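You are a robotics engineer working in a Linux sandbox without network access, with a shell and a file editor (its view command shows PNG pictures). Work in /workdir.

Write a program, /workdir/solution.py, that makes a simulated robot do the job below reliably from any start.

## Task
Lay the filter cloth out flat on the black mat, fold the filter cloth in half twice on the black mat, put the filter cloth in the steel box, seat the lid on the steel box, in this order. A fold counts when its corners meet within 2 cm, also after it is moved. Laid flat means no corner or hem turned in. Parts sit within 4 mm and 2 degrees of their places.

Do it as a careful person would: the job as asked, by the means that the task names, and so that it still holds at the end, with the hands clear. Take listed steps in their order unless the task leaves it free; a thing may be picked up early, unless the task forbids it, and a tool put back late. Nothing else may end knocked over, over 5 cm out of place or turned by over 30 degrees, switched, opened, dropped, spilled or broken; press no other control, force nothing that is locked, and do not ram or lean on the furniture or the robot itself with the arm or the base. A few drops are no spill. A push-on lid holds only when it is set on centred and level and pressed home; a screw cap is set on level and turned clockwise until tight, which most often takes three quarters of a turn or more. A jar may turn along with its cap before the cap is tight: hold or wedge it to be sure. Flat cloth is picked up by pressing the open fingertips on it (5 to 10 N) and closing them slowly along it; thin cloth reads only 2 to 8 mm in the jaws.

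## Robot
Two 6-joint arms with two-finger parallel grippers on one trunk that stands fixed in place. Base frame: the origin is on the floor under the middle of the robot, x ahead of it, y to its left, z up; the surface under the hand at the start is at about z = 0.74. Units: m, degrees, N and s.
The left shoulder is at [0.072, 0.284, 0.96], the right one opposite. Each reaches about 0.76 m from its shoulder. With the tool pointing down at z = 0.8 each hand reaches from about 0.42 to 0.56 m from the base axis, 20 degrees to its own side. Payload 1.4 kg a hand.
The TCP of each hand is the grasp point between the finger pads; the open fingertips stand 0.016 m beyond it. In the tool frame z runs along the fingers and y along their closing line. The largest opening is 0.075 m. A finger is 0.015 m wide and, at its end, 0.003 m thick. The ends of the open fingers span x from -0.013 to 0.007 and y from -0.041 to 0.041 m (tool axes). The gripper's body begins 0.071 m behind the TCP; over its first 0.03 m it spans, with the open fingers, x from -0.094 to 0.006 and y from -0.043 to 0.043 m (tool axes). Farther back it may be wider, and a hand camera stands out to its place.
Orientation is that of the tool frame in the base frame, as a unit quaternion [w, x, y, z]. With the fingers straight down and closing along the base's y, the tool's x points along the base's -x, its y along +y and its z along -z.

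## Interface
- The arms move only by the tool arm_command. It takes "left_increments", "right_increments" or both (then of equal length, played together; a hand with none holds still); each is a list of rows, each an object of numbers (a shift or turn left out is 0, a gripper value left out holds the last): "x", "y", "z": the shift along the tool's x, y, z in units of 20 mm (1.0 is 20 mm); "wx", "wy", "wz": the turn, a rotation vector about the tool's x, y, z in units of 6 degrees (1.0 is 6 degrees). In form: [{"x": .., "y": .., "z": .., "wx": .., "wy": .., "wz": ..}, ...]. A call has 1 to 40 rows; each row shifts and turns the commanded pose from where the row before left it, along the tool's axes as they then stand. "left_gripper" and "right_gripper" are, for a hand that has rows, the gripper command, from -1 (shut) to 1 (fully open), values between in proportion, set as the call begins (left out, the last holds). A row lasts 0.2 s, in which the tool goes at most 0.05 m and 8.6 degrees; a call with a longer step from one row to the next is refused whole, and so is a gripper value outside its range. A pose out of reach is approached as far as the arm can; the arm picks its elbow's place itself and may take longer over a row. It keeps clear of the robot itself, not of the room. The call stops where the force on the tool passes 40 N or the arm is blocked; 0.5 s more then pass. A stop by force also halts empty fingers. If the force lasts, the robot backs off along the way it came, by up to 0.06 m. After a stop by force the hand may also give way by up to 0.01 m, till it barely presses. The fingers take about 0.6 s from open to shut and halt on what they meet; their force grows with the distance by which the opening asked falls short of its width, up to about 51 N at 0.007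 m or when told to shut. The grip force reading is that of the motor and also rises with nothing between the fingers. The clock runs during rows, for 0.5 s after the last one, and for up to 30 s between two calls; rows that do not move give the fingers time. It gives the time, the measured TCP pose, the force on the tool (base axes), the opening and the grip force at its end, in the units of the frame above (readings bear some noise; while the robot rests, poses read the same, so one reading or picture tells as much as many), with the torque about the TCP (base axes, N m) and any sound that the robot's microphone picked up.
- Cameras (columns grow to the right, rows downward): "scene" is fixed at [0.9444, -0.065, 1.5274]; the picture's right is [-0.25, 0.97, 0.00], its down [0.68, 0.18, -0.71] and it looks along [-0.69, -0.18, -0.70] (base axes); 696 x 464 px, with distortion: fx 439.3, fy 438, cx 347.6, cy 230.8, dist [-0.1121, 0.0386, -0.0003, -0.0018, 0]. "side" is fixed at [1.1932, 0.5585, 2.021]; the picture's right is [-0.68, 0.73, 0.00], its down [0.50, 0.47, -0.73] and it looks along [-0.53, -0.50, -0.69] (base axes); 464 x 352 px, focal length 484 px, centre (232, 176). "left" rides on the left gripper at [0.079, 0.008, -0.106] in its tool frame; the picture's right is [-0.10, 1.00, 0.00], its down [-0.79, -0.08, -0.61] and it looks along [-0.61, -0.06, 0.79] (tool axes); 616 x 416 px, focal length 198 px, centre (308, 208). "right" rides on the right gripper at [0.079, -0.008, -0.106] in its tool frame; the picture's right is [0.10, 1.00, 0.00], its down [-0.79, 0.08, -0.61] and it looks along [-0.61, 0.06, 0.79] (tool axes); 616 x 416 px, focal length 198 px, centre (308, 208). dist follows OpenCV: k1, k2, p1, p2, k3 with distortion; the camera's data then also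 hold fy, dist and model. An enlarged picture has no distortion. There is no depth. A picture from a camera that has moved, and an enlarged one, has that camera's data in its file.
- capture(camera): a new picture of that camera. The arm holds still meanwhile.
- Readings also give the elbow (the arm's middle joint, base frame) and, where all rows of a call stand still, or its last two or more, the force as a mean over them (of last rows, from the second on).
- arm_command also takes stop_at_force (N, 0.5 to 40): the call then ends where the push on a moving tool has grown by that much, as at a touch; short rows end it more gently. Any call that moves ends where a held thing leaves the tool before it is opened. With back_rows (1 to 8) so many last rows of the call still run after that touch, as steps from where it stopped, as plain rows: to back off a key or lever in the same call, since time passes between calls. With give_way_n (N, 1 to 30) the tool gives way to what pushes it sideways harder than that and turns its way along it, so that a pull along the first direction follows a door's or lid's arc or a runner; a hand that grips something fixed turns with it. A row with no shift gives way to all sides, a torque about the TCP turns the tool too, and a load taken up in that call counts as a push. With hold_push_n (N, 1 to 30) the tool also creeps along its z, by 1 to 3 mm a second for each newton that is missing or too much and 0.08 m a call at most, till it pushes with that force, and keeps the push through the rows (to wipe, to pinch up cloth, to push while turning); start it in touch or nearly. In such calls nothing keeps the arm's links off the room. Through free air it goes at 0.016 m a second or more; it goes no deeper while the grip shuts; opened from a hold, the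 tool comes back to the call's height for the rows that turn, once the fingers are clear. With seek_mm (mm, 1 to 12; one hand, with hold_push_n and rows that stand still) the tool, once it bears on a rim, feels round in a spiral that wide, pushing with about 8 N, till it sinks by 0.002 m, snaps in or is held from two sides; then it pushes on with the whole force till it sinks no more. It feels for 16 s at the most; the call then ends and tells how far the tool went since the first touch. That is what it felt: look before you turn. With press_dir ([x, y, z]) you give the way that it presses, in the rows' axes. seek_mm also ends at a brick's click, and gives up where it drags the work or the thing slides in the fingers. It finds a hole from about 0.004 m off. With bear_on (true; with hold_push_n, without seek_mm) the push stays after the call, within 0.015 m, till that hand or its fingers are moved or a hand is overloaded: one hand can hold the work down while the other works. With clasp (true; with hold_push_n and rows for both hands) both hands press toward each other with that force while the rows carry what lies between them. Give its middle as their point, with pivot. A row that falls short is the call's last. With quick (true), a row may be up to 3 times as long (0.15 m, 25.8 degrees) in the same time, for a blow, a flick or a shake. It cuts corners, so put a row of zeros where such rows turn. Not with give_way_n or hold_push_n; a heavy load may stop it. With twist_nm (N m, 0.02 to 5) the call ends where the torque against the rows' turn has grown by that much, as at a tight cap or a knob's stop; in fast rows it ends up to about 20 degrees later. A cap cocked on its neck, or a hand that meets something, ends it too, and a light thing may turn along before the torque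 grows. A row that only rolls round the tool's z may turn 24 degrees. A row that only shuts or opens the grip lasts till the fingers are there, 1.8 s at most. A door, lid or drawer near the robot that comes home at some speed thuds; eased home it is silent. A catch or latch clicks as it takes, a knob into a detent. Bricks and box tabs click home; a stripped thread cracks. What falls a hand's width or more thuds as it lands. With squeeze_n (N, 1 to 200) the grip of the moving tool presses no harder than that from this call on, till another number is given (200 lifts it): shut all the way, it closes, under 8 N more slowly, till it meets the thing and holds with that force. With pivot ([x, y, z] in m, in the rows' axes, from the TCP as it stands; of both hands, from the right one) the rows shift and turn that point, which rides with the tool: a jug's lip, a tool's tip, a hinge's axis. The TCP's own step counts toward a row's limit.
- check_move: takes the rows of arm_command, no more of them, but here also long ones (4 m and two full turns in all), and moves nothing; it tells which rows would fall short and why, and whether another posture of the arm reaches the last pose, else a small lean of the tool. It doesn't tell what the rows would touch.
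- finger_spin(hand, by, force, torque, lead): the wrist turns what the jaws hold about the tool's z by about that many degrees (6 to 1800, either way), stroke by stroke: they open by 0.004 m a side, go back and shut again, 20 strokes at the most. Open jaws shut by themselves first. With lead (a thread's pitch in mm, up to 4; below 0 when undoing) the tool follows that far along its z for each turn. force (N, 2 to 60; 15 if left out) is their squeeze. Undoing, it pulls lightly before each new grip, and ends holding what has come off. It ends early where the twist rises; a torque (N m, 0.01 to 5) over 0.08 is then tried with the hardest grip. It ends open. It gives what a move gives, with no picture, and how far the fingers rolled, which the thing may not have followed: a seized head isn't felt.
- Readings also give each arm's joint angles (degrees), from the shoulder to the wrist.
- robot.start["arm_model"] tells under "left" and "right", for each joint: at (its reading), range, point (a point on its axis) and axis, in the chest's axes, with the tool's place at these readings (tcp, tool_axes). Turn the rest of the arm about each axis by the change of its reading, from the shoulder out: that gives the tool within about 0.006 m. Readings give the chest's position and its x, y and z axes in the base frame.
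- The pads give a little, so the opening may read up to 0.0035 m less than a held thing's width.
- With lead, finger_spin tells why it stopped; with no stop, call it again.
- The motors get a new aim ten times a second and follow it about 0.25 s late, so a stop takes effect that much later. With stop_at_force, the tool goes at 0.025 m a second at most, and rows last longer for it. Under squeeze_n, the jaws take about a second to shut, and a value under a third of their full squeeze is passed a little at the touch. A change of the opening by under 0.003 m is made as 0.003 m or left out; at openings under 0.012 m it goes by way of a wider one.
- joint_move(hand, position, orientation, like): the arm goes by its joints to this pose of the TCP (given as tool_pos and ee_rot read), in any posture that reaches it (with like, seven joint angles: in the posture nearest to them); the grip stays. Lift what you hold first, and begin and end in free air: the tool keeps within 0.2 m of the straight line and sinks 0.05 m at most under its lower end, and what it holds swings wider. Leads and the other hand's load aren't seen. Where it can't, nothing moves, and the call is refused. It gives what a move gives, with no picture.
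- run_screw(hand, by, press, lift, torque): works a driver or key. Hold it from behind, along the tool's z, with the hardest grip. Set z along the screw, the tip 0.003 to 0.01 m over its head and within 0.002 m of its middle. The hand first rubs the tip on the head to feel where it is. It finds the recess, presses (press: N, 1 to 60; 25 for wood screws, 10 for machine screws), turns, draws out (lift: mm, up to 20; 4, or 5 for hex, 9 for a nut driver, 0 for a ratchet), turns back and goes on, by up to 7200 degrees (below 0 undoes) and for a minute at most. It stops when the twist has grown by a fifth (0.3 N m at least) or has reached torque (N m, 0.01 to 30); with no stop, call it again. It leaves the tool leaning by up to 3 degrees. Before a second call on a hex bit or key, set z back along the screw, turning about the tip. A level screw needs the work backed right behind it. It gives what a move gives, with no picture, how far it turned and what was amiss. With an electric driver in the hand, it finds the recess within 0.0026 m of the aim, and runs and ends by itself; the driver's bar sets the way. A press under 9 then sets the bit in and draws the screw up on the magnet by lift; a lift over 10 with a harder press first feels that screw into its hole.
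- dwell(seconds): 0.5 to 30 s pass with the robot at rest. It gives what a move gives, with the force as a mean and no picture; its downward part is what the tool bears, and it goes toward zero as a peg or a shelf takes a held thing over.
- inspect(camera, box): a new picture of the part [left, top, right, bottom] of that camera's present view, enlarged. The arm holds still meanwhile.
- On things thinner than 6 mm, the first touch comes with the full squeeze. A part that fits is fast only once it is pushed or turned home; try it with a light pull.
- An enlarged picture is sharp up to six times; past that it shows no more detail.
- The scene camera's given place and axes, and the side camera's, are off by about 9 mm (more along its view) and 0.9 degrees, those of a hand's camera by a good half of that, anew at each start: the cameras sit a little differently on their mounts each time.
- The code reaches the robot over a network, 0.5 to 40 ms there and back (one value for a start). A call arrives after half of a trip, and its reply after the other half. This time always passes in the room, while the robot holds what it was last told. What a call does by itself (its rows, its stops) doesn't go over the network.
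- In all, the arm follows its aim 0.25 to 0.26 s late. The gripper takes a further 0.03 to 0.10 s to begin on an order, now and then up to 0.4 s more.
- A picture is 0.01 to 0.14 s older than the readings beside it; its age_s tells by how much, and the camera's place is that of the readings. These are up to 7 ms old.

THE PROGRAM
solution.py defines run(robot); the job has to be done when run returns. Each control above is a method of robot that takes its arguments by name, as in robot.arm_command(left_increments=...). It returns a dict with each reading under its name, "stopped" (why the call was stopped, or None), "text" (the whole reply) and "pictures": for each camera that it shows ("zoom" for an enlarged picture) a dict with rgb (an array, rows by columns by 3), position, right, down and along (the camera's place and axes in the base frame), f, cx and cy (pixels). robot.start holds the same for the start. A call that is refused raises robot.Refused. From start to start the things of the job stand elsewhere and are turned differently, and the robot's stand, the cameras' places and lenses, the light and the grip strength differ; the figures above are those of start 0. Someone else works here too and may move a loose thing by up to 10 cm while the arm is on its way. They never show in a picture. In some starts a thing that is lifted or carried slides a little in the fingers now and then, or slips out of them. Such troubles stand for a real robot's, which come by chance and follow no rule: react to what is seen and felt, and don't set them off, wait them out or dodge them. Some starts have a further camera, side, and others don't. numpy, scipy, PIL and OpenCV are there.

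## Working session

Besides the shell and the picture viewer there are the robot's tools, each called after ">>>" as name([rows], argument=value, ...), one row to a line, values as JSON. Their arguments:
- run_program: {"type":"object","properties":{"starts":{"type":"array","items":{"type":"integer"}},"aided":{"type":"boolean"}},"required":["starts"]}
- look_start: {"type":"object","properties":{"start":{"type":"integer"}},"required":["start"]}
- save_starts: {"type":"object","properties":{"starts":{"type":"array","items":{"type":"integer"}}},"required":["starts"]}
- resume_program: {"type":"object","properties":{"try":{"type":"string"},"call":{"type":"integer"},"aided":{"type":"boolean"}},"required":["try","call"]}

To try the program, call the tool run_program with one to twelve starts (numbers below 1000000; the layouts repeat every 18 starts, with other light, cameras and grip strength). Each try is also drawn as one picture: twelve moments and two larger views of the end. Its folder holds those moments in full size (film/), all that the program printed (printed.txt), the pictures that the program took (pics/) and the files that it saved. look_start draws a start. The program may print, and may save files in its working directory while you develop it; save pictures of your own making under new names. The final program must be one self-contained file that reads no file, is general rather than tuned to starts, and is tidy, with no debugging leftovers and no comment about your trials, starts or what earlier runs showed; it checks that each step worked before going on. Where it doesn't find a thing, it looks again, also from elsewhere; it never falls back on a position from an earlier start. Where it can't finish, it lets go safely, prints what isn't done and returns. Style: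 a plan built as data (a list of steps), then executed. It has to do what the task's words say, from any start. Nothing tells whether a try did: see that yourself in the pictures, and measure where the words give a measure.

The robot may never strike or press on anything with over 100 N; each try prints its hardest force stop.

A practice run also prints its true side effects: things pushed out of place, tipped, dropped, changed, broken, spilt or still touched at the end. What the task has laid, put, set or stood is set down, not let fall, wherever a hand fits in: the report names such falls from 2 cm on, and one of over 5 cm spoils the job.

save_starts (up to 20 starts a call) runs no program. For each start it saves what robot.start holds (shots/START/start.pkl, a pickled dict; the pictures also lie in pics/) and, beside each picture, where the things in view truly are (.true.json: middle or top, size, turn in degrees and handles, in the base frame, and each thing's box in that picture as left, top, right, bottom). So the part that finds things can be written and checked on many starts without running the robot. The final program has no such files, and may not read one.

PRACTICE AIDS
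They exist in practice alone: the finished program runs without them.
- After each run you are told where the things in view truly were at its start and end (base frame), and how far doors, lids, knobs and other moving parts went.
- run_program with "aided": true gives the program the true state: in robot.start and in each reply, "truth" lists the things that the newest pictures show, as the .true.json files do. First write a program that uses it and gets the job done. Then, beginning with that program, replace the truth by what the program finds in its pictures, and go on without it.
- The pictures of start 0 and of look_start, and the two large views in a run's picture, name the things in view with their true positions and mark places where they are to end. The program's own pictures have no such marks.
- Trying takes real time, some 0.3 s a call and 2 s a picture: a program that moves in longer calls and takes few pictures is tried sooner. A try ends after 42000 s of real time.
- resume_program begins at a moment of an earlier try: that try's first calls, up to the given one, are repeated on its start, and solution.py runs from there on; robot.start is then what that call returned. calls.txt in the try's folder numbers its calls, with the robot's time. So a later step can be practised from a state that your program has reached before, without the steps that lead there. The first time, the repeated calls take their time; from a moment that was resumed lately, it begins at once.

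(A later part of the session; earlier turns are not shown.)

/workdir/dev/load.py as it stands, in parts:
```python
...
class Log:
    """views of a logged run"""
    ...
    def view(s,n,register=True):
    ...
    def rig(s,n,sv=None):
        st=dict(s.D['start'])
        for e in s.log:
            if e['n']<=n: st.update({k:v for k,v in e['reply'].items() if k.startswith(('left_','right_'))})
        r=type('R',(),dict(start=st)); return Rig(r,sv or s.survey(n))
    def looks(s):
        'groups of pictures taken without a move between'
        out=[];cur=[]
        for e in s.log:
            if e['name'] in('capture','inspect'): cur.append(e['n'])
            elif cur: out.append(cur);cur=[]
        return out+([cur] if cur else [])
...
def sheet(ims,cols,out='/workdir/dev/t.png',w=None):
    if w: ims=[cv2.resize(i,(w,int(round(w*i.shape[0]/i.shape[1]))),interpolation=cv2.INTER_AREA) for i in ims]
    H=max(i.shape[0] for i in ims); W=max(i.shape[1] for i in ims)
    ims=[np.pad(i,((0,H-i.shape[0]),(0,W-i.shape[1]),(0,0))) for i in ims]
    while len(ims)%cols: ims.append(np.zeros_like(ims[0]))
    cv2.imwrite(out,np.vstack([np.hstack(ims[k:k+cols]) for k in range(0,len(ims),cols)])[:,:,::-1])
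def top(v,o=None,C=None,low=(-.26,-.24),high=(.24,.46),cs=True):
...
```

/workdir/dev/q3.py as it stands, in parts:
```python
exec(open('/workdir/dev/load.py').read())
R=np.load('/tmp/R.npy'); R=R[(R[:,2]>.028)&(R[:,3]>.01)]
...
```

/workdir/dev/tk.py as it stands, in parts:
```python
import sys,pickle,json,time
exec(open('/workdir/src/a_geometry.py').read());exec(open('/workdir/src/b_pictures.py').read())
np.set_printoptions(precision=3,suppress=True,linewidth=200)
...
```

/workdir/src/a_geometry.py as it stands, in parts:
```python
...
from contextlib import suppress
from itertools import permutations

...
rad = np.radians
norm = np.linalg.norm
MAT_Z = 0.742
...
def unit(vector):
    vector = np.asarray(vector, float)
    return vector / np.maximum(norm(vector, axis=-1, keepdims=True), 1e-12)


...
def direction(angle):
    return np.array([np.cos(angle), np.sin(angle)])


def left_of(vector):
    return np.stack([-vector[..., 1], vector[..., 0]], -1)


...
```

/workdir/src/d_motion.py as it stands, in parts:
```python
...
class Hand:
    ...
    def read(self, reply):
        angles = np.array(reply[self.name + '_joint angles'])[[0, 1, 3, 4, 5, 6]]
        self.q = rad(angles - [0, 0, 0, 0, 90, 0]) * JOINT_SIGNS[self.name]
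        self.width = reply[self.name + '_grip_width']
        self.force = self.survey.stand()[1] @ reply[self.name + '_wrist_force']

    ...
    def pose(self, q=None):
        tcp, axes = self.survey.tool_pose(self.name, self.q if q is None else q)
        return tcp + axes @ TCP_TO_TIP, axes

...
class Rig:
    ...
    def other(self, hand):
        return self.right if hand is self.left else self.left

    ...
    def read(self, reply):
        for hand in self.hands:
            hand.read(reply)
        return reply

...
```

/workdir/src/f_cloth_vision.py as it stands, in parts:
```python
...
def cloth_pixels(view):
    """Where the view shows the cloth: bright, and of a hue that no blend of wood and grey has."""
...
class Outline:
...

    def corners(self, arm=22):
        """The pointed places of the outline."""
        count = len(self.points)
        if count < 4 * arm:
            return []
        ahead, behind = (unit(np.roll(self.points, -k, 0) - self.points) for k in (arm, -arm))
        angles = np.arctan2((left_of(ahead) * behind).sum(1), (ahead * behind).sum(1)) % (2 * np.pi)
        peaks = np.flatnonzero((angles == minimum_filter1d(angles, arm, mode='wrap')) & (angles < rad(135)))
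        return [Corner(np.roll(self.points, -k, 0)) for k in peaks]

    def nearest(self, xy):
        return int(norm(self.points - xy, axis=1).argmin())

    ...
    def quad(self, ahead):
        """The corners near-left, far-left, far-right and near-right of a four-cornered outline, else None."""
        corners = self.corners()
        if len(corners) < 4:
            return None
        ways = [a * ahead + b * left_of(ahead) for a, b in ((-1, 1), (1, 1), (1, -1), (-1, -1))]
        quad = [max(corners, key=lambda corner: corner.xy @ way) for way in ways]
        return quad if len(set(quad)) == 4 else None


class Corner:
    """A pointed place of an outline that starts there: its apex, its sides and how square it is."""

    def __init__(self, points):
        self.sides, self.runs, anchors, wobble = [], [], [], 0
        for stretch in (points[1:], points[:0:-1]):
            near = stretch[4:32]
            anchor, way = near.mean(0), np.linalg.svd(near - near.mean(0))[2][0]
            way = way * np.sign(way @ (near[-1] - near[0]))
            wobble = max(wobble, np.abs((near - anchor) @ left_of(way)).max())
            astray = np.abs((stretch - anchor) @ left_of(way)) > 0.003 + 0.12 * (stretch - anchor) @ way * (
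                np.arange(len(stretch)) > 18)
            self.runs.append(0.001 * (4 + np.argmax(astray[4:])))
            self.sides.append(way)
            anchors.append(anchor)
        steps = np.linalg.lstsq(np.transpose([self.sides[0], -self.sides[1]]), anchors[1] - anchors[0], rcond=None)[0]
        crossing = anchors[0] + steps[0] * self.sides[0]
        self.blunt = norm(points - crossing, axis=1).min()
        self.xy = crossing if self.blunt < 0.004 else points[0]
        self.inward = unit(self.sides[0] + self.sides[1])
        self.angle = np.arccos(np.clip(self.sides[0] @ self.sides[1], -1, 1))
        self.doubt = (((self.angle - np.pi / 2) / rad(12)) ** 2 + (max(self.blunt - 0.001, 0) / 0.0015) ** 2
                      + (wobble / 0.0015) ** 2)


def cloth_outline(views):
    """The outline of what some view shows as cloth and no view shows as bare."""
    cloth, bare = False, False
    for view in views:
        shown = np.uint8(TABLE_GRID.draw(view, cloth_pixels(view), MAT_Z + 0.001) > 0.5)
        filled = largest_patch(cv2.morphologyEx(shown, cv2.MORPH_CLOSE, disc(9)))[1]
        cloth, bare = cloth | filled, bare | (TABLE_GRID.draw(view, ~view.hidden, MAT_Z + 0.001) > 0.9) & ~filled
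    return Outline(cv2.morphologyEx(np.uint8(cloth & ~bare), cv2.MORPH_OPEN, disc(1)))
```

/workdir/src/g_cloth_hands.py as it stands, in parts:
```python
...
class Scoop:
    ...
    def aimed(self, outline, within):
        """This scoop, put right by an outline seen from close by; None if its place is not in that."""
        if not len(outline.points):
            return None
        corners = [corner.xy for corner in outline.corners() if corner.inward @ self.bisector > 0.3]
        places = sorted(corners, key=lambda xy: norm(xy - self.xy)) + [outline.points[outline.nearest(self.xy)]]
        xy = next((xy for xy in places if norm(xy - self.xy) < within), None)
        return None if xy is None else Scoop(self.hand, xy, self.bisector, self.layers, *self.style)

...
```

```bash
cd /workdir && python3 - <<'E'
p='src/f_cloth_vision.py'; s=open(p).read()
a=s.index('    def corners(self, arm=22):'); b=s.index('    def nearest(')
s=s[:a]+'''    def peaks(self, arm, widest):
        """Where the outline, taken at this scale, turns left most sharply."""
        if len(self.points) < 4 * arm:
            return []
        ahead, behind = (unit(np.roll(self.points, -k, 0) - self.points) for k in (arm, -arm))
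        angles = np.arctan2((left_of(ahead) * behind).sum(1), (ahead * behind).sum(1)) % (2 * np.pi)
        return np.flatnonzero((angles == minimum_filter1d(angles, arm, mode='wrap')) & (angles < widest))

    @cached_property
    def corners(self):
        """The pointed places of the outline, and the square corners whose tips stand up or are turned in."""
        pointed = [Corner(np.roll(self.points, -k, 0), 4, 32, 0.001) for k in self.peaks(22, rad(135))]
        cropped = [Corner(np.roll(self.points, -k, 0), 26, 70, 0.016) for k in self.peaks(55, rad(120))]
        corners = []
        for corner in sorted(pointed + [c for c in cropped if c.doubt < 6 and c.blunt > 0.003], key=lambda c: c.doubt):
            if all(norm(corner.xy - other.xy) > 0.028 for other in corners):
                corners.append(corner)
        return corners

'''+s[b:]
s=s.replace('''        corners = self.corners()
        if len(corners) < 4:
            return None
        ways = [a * ahead + b * left_of(ahead) for a, b in ((-1, 1), (1, 1), (1, -1), (-1, -1))]
        quad = [max(corners, key=lambda corner: corner.xy @ way) for way in ways]''','''        if len(self.corners) < 4:
            return None
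        ways = [a * ahead + b * left_of(ahead) for a, b in ((-1, 1), (1, 1), (1, -1), (-1, -1))]
        quad = [max(self.corners, key=lambda corner: corner.xy @ way) for way in ways]''')
a=s.index('class Corner:'); b=s.index('def cloth_outline')
s=s[:a]+'''class Corner:
    """A corner of an outline that starts there: where its sides meet, how much of its tip is missing, how sure it is."""

    def __init__(self, points, first, last, missing):
        sides, anchors, wobble = [], [], 0
        for stretch in (points[first:last], points[-first:-last:-1]):
            anchor, way = stretch.mean(0), np.linalg.svd(stretch - stretch.mean(0))[2][0]
            wobble = max(wobble, np.abs((stretch - anchor) @ left_of(way)).max())
            sides.append(way * np.sign(way @ (stretch[-1] - stretch[0])))
            anchors.append(anchor)
        steps = np.linalg.lstsq(np.transpose([sides[0], -sides[1]]), anchors[1] - anchors[0], rcond=None)[0]
        crossing = anchors[0] + steps[0] * sides[0]
        self.inward = unit(sides[0] + sides[1])
        self.blunt = max(((np.vstack([points[:last], points[-last:]]) - crossing) @ self.inward).min(), 0)
        self.xy = crossing if self.blunt < missing + 0.003 else points[0]
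        self.angle = np.arccos(np.clip(sides[0] @ sides[1], -1, 1))
        self.doubt = (((self.angle - np.pi / 2) / rad(12)) ** 2 + (max(self.blunt - missing, 0) / 0.0015) ** 2
                      + (wobble / 0.0015) ** 2 + missing / 0.008)


'''+s[b:]
open(p,'w').write(s)
p='src/a_geometry.py'; s=open(p).read()
s=s.replace("from itertools","from functools import cached_property\nfrom itertools")
open(p,'w').write(s)
E
sed -i 's/\.corners()/.corners/g' src/g_cloth_hands.py src/h_cloth_steps.py dev/load.py
cat > dev/an27.py <<'E'
# an27.py cols w run[:i,j].. : outline + corners of look_rounds
exec(open('/workdir/dev/load.py').read())
cols,w=map(int,sys.argv[1:3]); ims=[]
for a in sys.argv[3:]:
    run,_,idx=a.partition(':'); G=Log(run); L=[ns for ns in G.looks() if len(ns)>=5]
    for i in (map(int,idx.split(',')) if idx else range(2,len(L))):
        ns=L[i]; V=[G.view(n) for n in ns if G.by[n]['name']=='inspect']; o=cloth_outline(V); C=G.corners(ns)
        im=top(V[0],o,C,low=(-.25,-.2),high=(.22,.27)); cv2.putText(im,f'{run[4:]} {ns[0]}',(4,16),0,.6,(0,255,255),2)
        for c in o.corners: cv2.putText(im,f'b{c.blunt*1e3:.0f}',tuple(int(k) for k in ((c.xy+.04*c.inward-(-.25,-.2))*1e3)[::-1]),0,.5,(255,0,255),2)
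        if C is not None:
            for p in C: cv2.putText(im,f'z{(p[2]-MAT_Z)*1e3:.0f}',tuple(int(k) for k in ((p[:2]+.085*unit(o.middle-p[:2])-(-.25,-.2))*1e3)[::-1]),0,.5,(200,0,0),2)
        ims.append(im)
sheet(ims,cols,w=w)
E
python3 dev/an27.py 5 390 010_start14:2,3 010_start1 010_start5:3,4 010_start2 010_start4 010_start8 010_start10
```

```text
(no output)
```

View /workdir/dev/t.png

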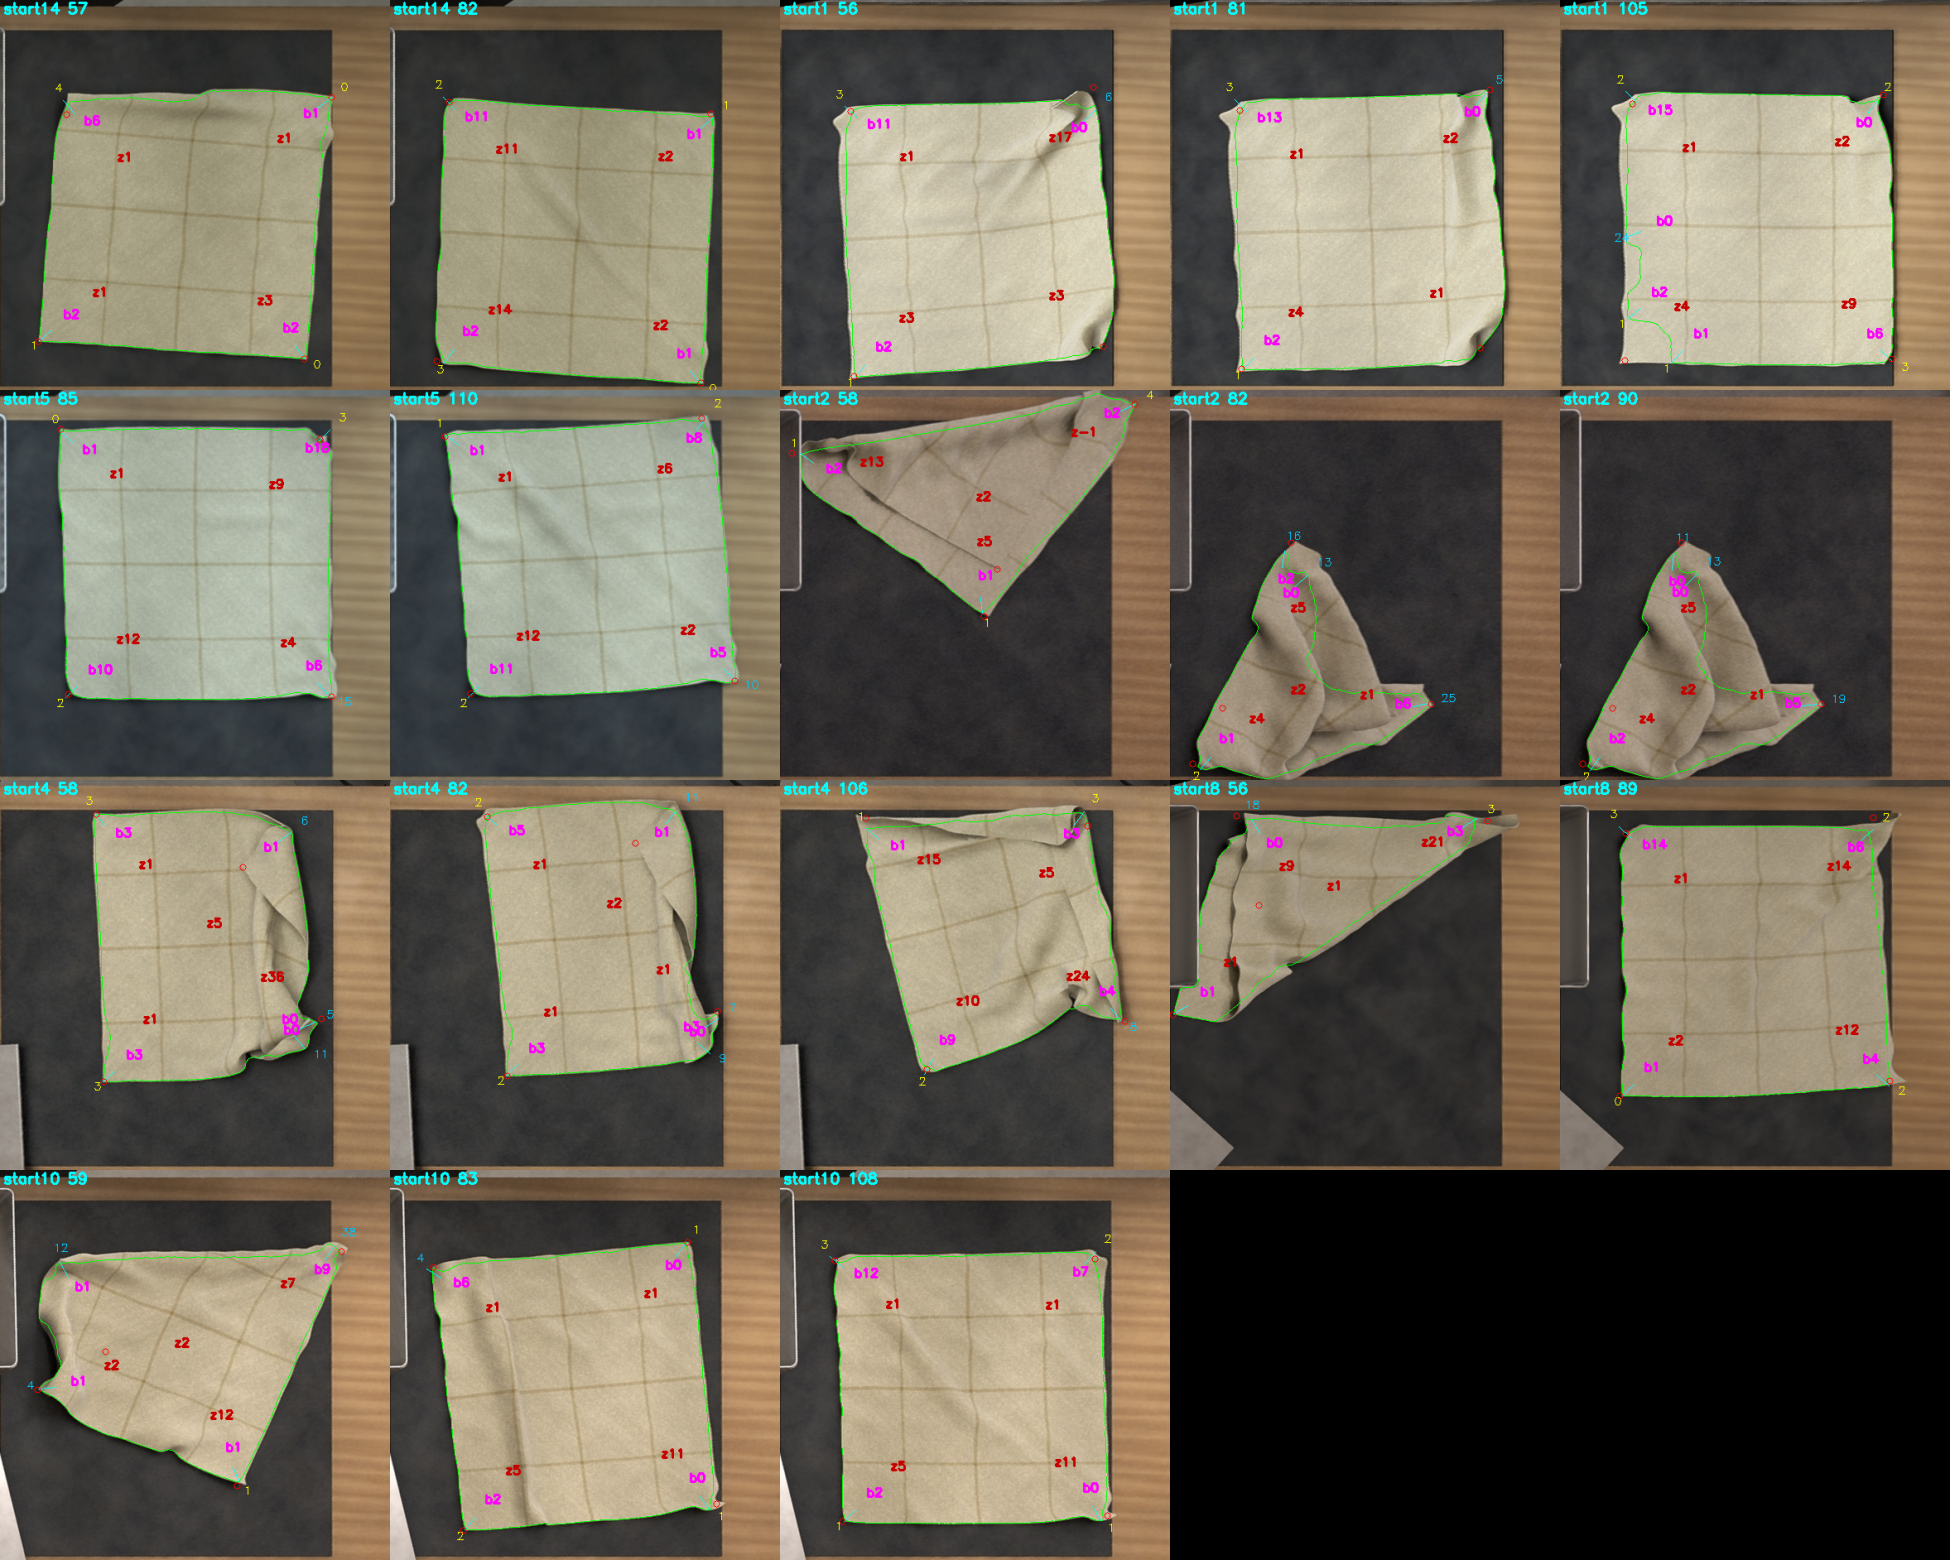

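```bash
cd /workdir && cat > dev/an28.py <<'E'
# an28.py run:i : every view of a look_round with its own cloth mask
exec(open('/workdir/dev/load.py').read())
ims=[]
for a in sys.argv[1:]:
    run,i=a.split(':'); G=Log(run); ns=[ns for ns in G.looks() if len(ns)>=5][int(i)]
    for n in ns:
        if G.by[n]['name']!='inspect': continue
        v=G.view(n); im=np.ascontiguousarray(v.rgb); 
        for m,c in((cloth_pixels(v),(0,255,0)),(v.hidden,(255,0,0))): cv2.drawContours(im,cv2.findContours(np.uint8(m),cv2.RETR_LIST,cv2.CHAIN_APPROX_NONE)[0],-1,c,1)
        ims.append(im)
sheet(ims,4,w=480)
E
python3 dev/an28.py 010_start1:4 010_start14:3
```

```text
(no output)
```

View /workdir/dev/t.png

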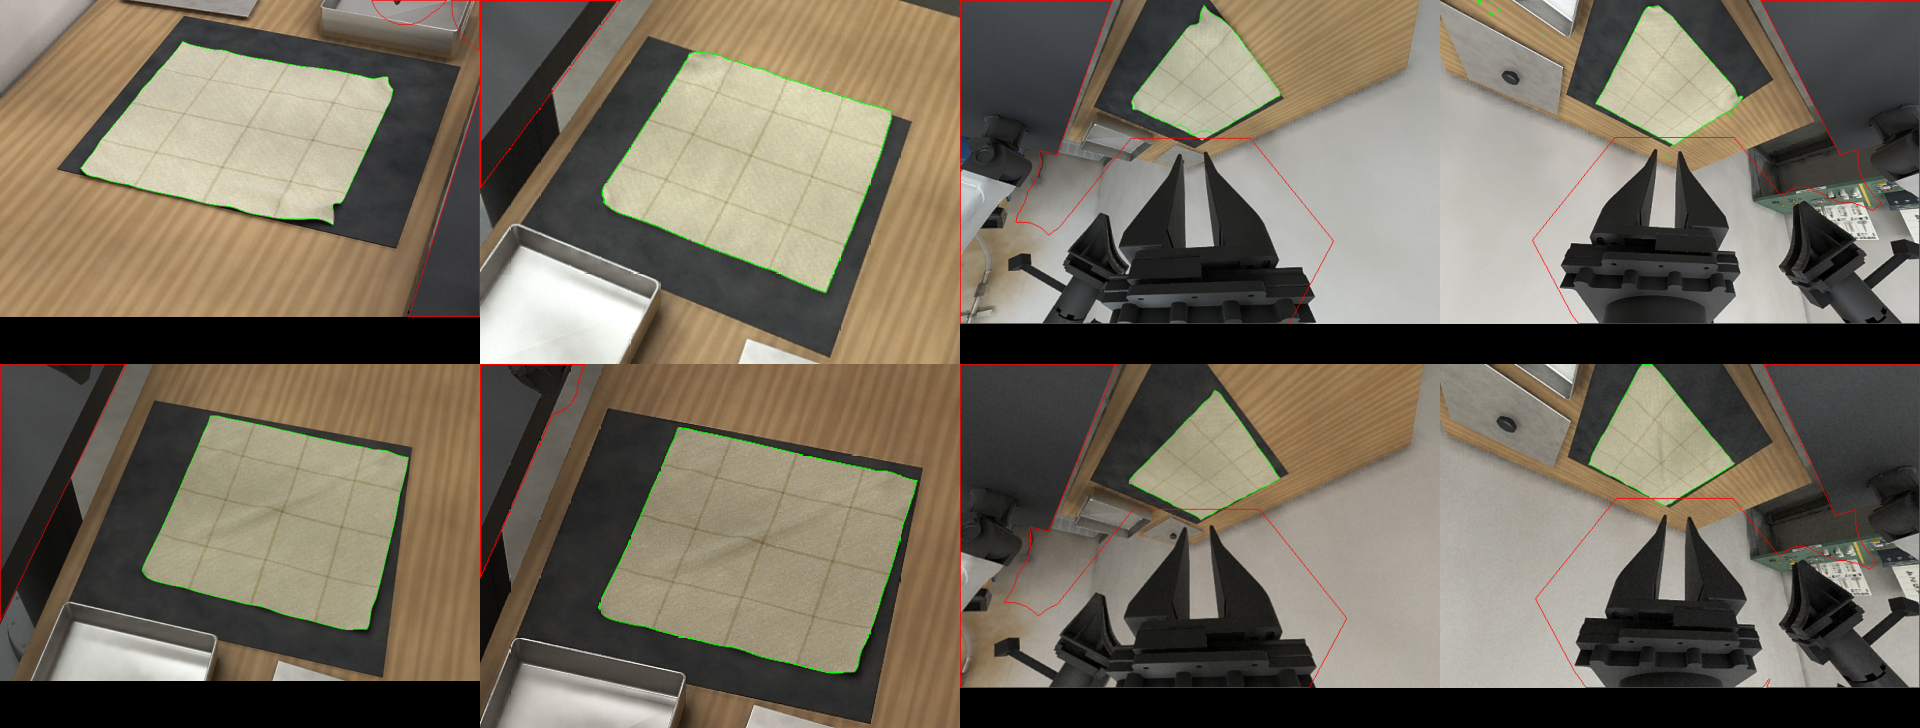

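```bash
cd /workdir && cat > dev/q4.py <<'E'
exec(open('/workdir/dev/load.py').read())
import os
for run in sorted(os.listdir('/workdir/runs')):
    if not run.startswith('010'): continue
    G=Log(run); txt=open(f'/workdir/runs/{run}/notes.txt').read()
    for n,kind in re.findall(r'\[(\d+) \d+s\] (laid|folded|mid|taut)',txt):
        n=int(n); rig=G.rig(n); C=G.corners([n+1,n+2]); ns=next((ns for ns in G.looks() if len(ns)>=5 and ns[0]>n+2),None)
        if C is None or ns is None: continue
        C2=G.corners(ns); out=[]
        for h in rig.hands:
            t,A=h.pose(); d=norm(C-t,axis=1)+(C[:,2]<MAT_Z+.005)*.02; k=d.argmin()
            out.append(f"{h.name[0]} z{(t[2]-MAT_Z)*1e3:.0f} tool {((C[k]-t)@A*1e3).round().astype(int)}"+(f" w {((C[k]-t)*1e3).round().astype(int)} moved {((C2[k]-C[k])*1e3).round().astype(int)}" if kind in('laid','folded') else ''))
        print(run[9:],n,kind,*out,sep='  ')
E
python3 dev/q4.py | grep -v taut
```

```text
1  50  laid  l z12 tool [  0  -2 -21] w [-8 10 17] moved [-22  -5 -12]  r z18 tool [-3  1 -3] w [ 1 -3  2] moved [-10  -3 -19]
1  75  laid  l z2 tool [  2  -1 -25] w [-13  10  19] moved [-22  12 -19]  r z8 tool [12  0 -4] w [  8 -11   2] moved [-8 -3 -9]
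1  99  laid  l z-0 tool [-2 -1 -3] w [1 2 3] moved [-28  21  -1]  r z7 tool [ 4  0 -5] w [ 2 -5  4] moved [ -8  -2 -10]
10  53  laid  l z13 tool [ 10  -2 -21] w [-1 17 16] moved [-22   6 -22]  r z16 tool [-65 -82  31] w [ 95  52 -15] moved [ 0 -1  1]
10  77  laid  l z12 tool [ -1  -2 -30] w [-9 17 23] moved [-20  -3 -34]  r z13 tool [ 48  -1 -54] w [ 13 -59  41] moved [-14 -17 -53]
12  91  laid  l z9 tool [-4  2 -4] w [-3 -2  4] moved [-7  1 -2]  r z4 tool [ -2  -1 -22] w [-8 -8 19] moved [-14 -10 -22]
12  115  laid  l z7 tool [  6   1 -17] w [ 1 14 12] moved [-16   2 -18]  r z6 tool [ 6 -8  5] w [10  4  0] moved [-9 -8 10]
13  68  laid  l z9 tool [  6  -1 -10] w [0 9 7] moved [-40 -28  -9]  r z11 tool [ 51 -28 -20] w [ 50 -35   7] moved [-9 -9  3]
14  51  laid  l z13 tool [  1  -2 -21] w [-9  9 17] moved [ -9   8 -29]  r z18 tool [-4  1 -6] w [ 0 -5  5] moved [ -4   1 -22]
14  76  laid  l z1 tool [  2   2 -11] w [1 7 9] moved [-8  1 -8]  r z8 tool [ 1 -1 -1] w [ 1 -1  1] moved [-13 -13   2]
14  96  mid  l z134 tool [  0   2 -10]  r z140 tool [ -2  -3 -25]
14  99  folded  l z4 tool [  4   3 -14] w [ 3 10 10] moved [-25   4  -8]  r z6 tool [ 5  8 -8] w [ -5 -11   0] moved [-3 -2 -4]
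17  51  laid  l z13 tool [-21  -1 -28] w [-23  -5  26] moved [-19 -14 -15]  r z42 tool [-29 -52  34] w [ 50  25 -40] moved [ 1 -1  0]
17  82  laid  l z7 tool [ 3  5 -1] w [ 5  2 -3] moved [11  3  7]  r z16 tool [-253 -350  280] w [173 485 -17] moved [0 1 0]
2  52  laid  l z11 tool [-19   0   0] w [13 14  0] moved [-52 -34 -12]  r z23 tool [ 3  3 -8] w [-6  2  7] moved [  6 -13 -17]
4  52  laid  l z14 tool [26 45 45] w [ 56 -38 -10] moved [-12   3   1]  r z11 tool [  2  -2 -27] w [ -9 -13  22] moved [ -7 -12 -32]
4  76  laid  l z13 tool [ 18 -30  39] w [ 21 -47  -9] moved [-2 -4 -2]  r z11 tool [-2 -1 -5] w [-3 -1  4] moved [ -9  -5 -14]
4  100  laid  l z13 tool [ -4  13 -13] w [-13  13   2] moved [  7   5 -10]  r z14 tool [-1  0 -3] w [-1 -1  2] moved [-11  -9  -1]
5  54  laid  l z13 tool [-11  -1 -27] w [-16   4  24] moved [-46  -5 -32]  r z10 tool [-36  81  43] w [ 95 -26   0] moved [-1 -2 -1]
5  79  laid  l z11 tool [ -1   0 -10] w [-4  4  8] moved [ -9   4 -10]  r z13 tool [  1   1 -25] w [ -9 -14  19] moved [-18  -5 -31]
7  52  laid  l z15 tool [-2 -1 -1] w [2 2 1] moved [-38 -20 -15]  r z10 tool [80 -2  3] w [ 59 -53  -8] moved [ 1  1 -2]
7  84  laid  l z8 tool [ 5  0 -5] w [3 6 3] moved [-9  8 -2]  r z12 tool [ 56 -31  15] w [ 64 -15   7] moved [-58 -75  -6]
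7  108  laid  l z11 tool [-15  -1  -6] w [-13  -5   8] moved [-17   8 -18]  r z12 tool [ 23 -46  44] w [49 45 -8] moved [11  6 -1]
9  50  laid  l z10 tool [ 14  -1 -31] w [-4 24 24] moved [-37  12 -35]  r z34 tool [  1 -15   8] w [ 10   3 -14] moved [ -7   9 -11]
9  74  laid  l z10 tool [ 1  2 -2] w [1 1 2] moved [-14  12   3]  r z11 tool [ 2 -3 -2] w [3 0 3] moved [-19  -9  -4]
9  99  laid  l z9 tool [ 4 13 -2] w [11  0  8] moved [-36  18  -7]  r z14 tool [ 1 -2  1] w [2 1 1] moved [-6 10 -4]
```

```bash
cd /workdir && cat > dev/q5.py <<'E'
exec(open('/workdir/dev/load.py').read())
import os
for run in ('010_start14','010_start5','010_start9','010_start1'):
    G=Log(run); txt=open(f'/workdir/runs/{run}/notes.txt').read()
    for n,rest in re.findall(r'\[(\d+) \d+s\] (press.*)',txt):
        n=int(n); out=[]
        for hn,x,y,ang in re.findall(r'press (\w) \[ *(-?\d+)\.\s+(-?\d+)\.\] in (-?\d+)',rest):
            i='lr'.index(hn); xy=np.array([int(x),int(y)])/1e3; w=direction(rad(int(ang)))
            P=[G.rig(k).hands[i].tip for k in(n-2,n-1,n,n+1,n+2)]
            C=G.corners([n-3,n-4]); c=None if C is None else C[norm(C[:,:2]-xy,axis=1).argmin()]
            out.append(f"{hn} "+' '.join(f'{(p[:2]-xy)@w*1e3:.0f}/{(p[2]-MAT_Z)*1e3:.0f}' for p in P)+('' if c is None else f' true {(c[:2]-xy)@w*1e3:.0f},{(c[:2]-xy)@left_of(w)*1e3:.0f},z{(c[2]-MAT_Z)*1e3:.0f}'))
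        print(run[9:],n,*out,sep='   ')
E
python3 dev/q5.py
```

```text
14   24   l 19/12 22/-3 22/-4 27/-4 14/9 true -1,1,z-1
14   43   l 10/13 9/-3 8/-4 18/-4 18/8 true 2,-6,z14   r 13/16 13/1 14/-0 28/-0 22/7 true 11,2,z1
14   68   l 7/13 2/3 6/-3 20/-3 18/2 true -1,-1,z3   r 12/19 15/2 16/-0 29/0 18/13 true -1,1,z1
14   93   l 8/15 4/1 4/-2 18/-2 16/4 true -1,-1,z2   r 14/17 6/11 11/2 27/2 20/8 true 1,12,z14
5   24   l 17/16 17/-0 16/-1 29/-1 20/3 true -1,-0,z1
5   45   l 10/14 9/-0 8/-1 21/-2 17/9 true -2,13,z34   r 16/16 7/6 9/5 26/3 17/-4 true 104,-7,z1
5   71   l 17/16 17/1 18/-0 27/0 19/6 true 1,-2,z6   r 12/14 13/-1 13/-2 27/-2 16/5 true 1,3,z9
5   96   l 11/14 9/-1 9/-2 25/-2 21/9 true 7,-21,z9   r 11/14 9/-3 8/-3 26/-3 23/11 true -1,-0,z1
9   24   l 16/16 16/-0 16/-2 28/-1 17/7 true -1,-0,z1
9   43   l 14/14 16/0 15/-1 25/-1 16/6 true 7,-25,z23   r 17/11 15/7 15/3 27/3 24/9 true 20,22,z5
9   67   l 15/18 12/4 13/-0 30/-1 7/37 true -0,-2,z1   r 13/17 16/2 14/0 25/0 19/10 true -1,-0,z1
9   91   l 10/25 16/1 16/-1 28/-1 16/21 true 3,1,z2   r 13/22 14/4 15/2 27/1 20/8 true -3,1,z1
1   24   l 17/14 15/-1 16/-2 30/-1 17/4 true -0,-1,z1
1   43   l 9/12 10/-3 9/-4 19/-4 15/7 true -0,-9,z19   r 11/15 15/2 13/0 26/0 14/5 true -0,-1,z1
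1   67   l 20/1 26/-2 25/-3 34/-3 34/0 true -3,-6,z17   r 8/12 5/-0 4/-1 22/-1 16/9 true 2,-11,z1
1   92   l 20/3 22/-3 22/-3 31/-3 30/-1 true -0,-0,z2   r 8/12 5/-0 5/-1 22/-1 18/9 true 7,-2,z1
```

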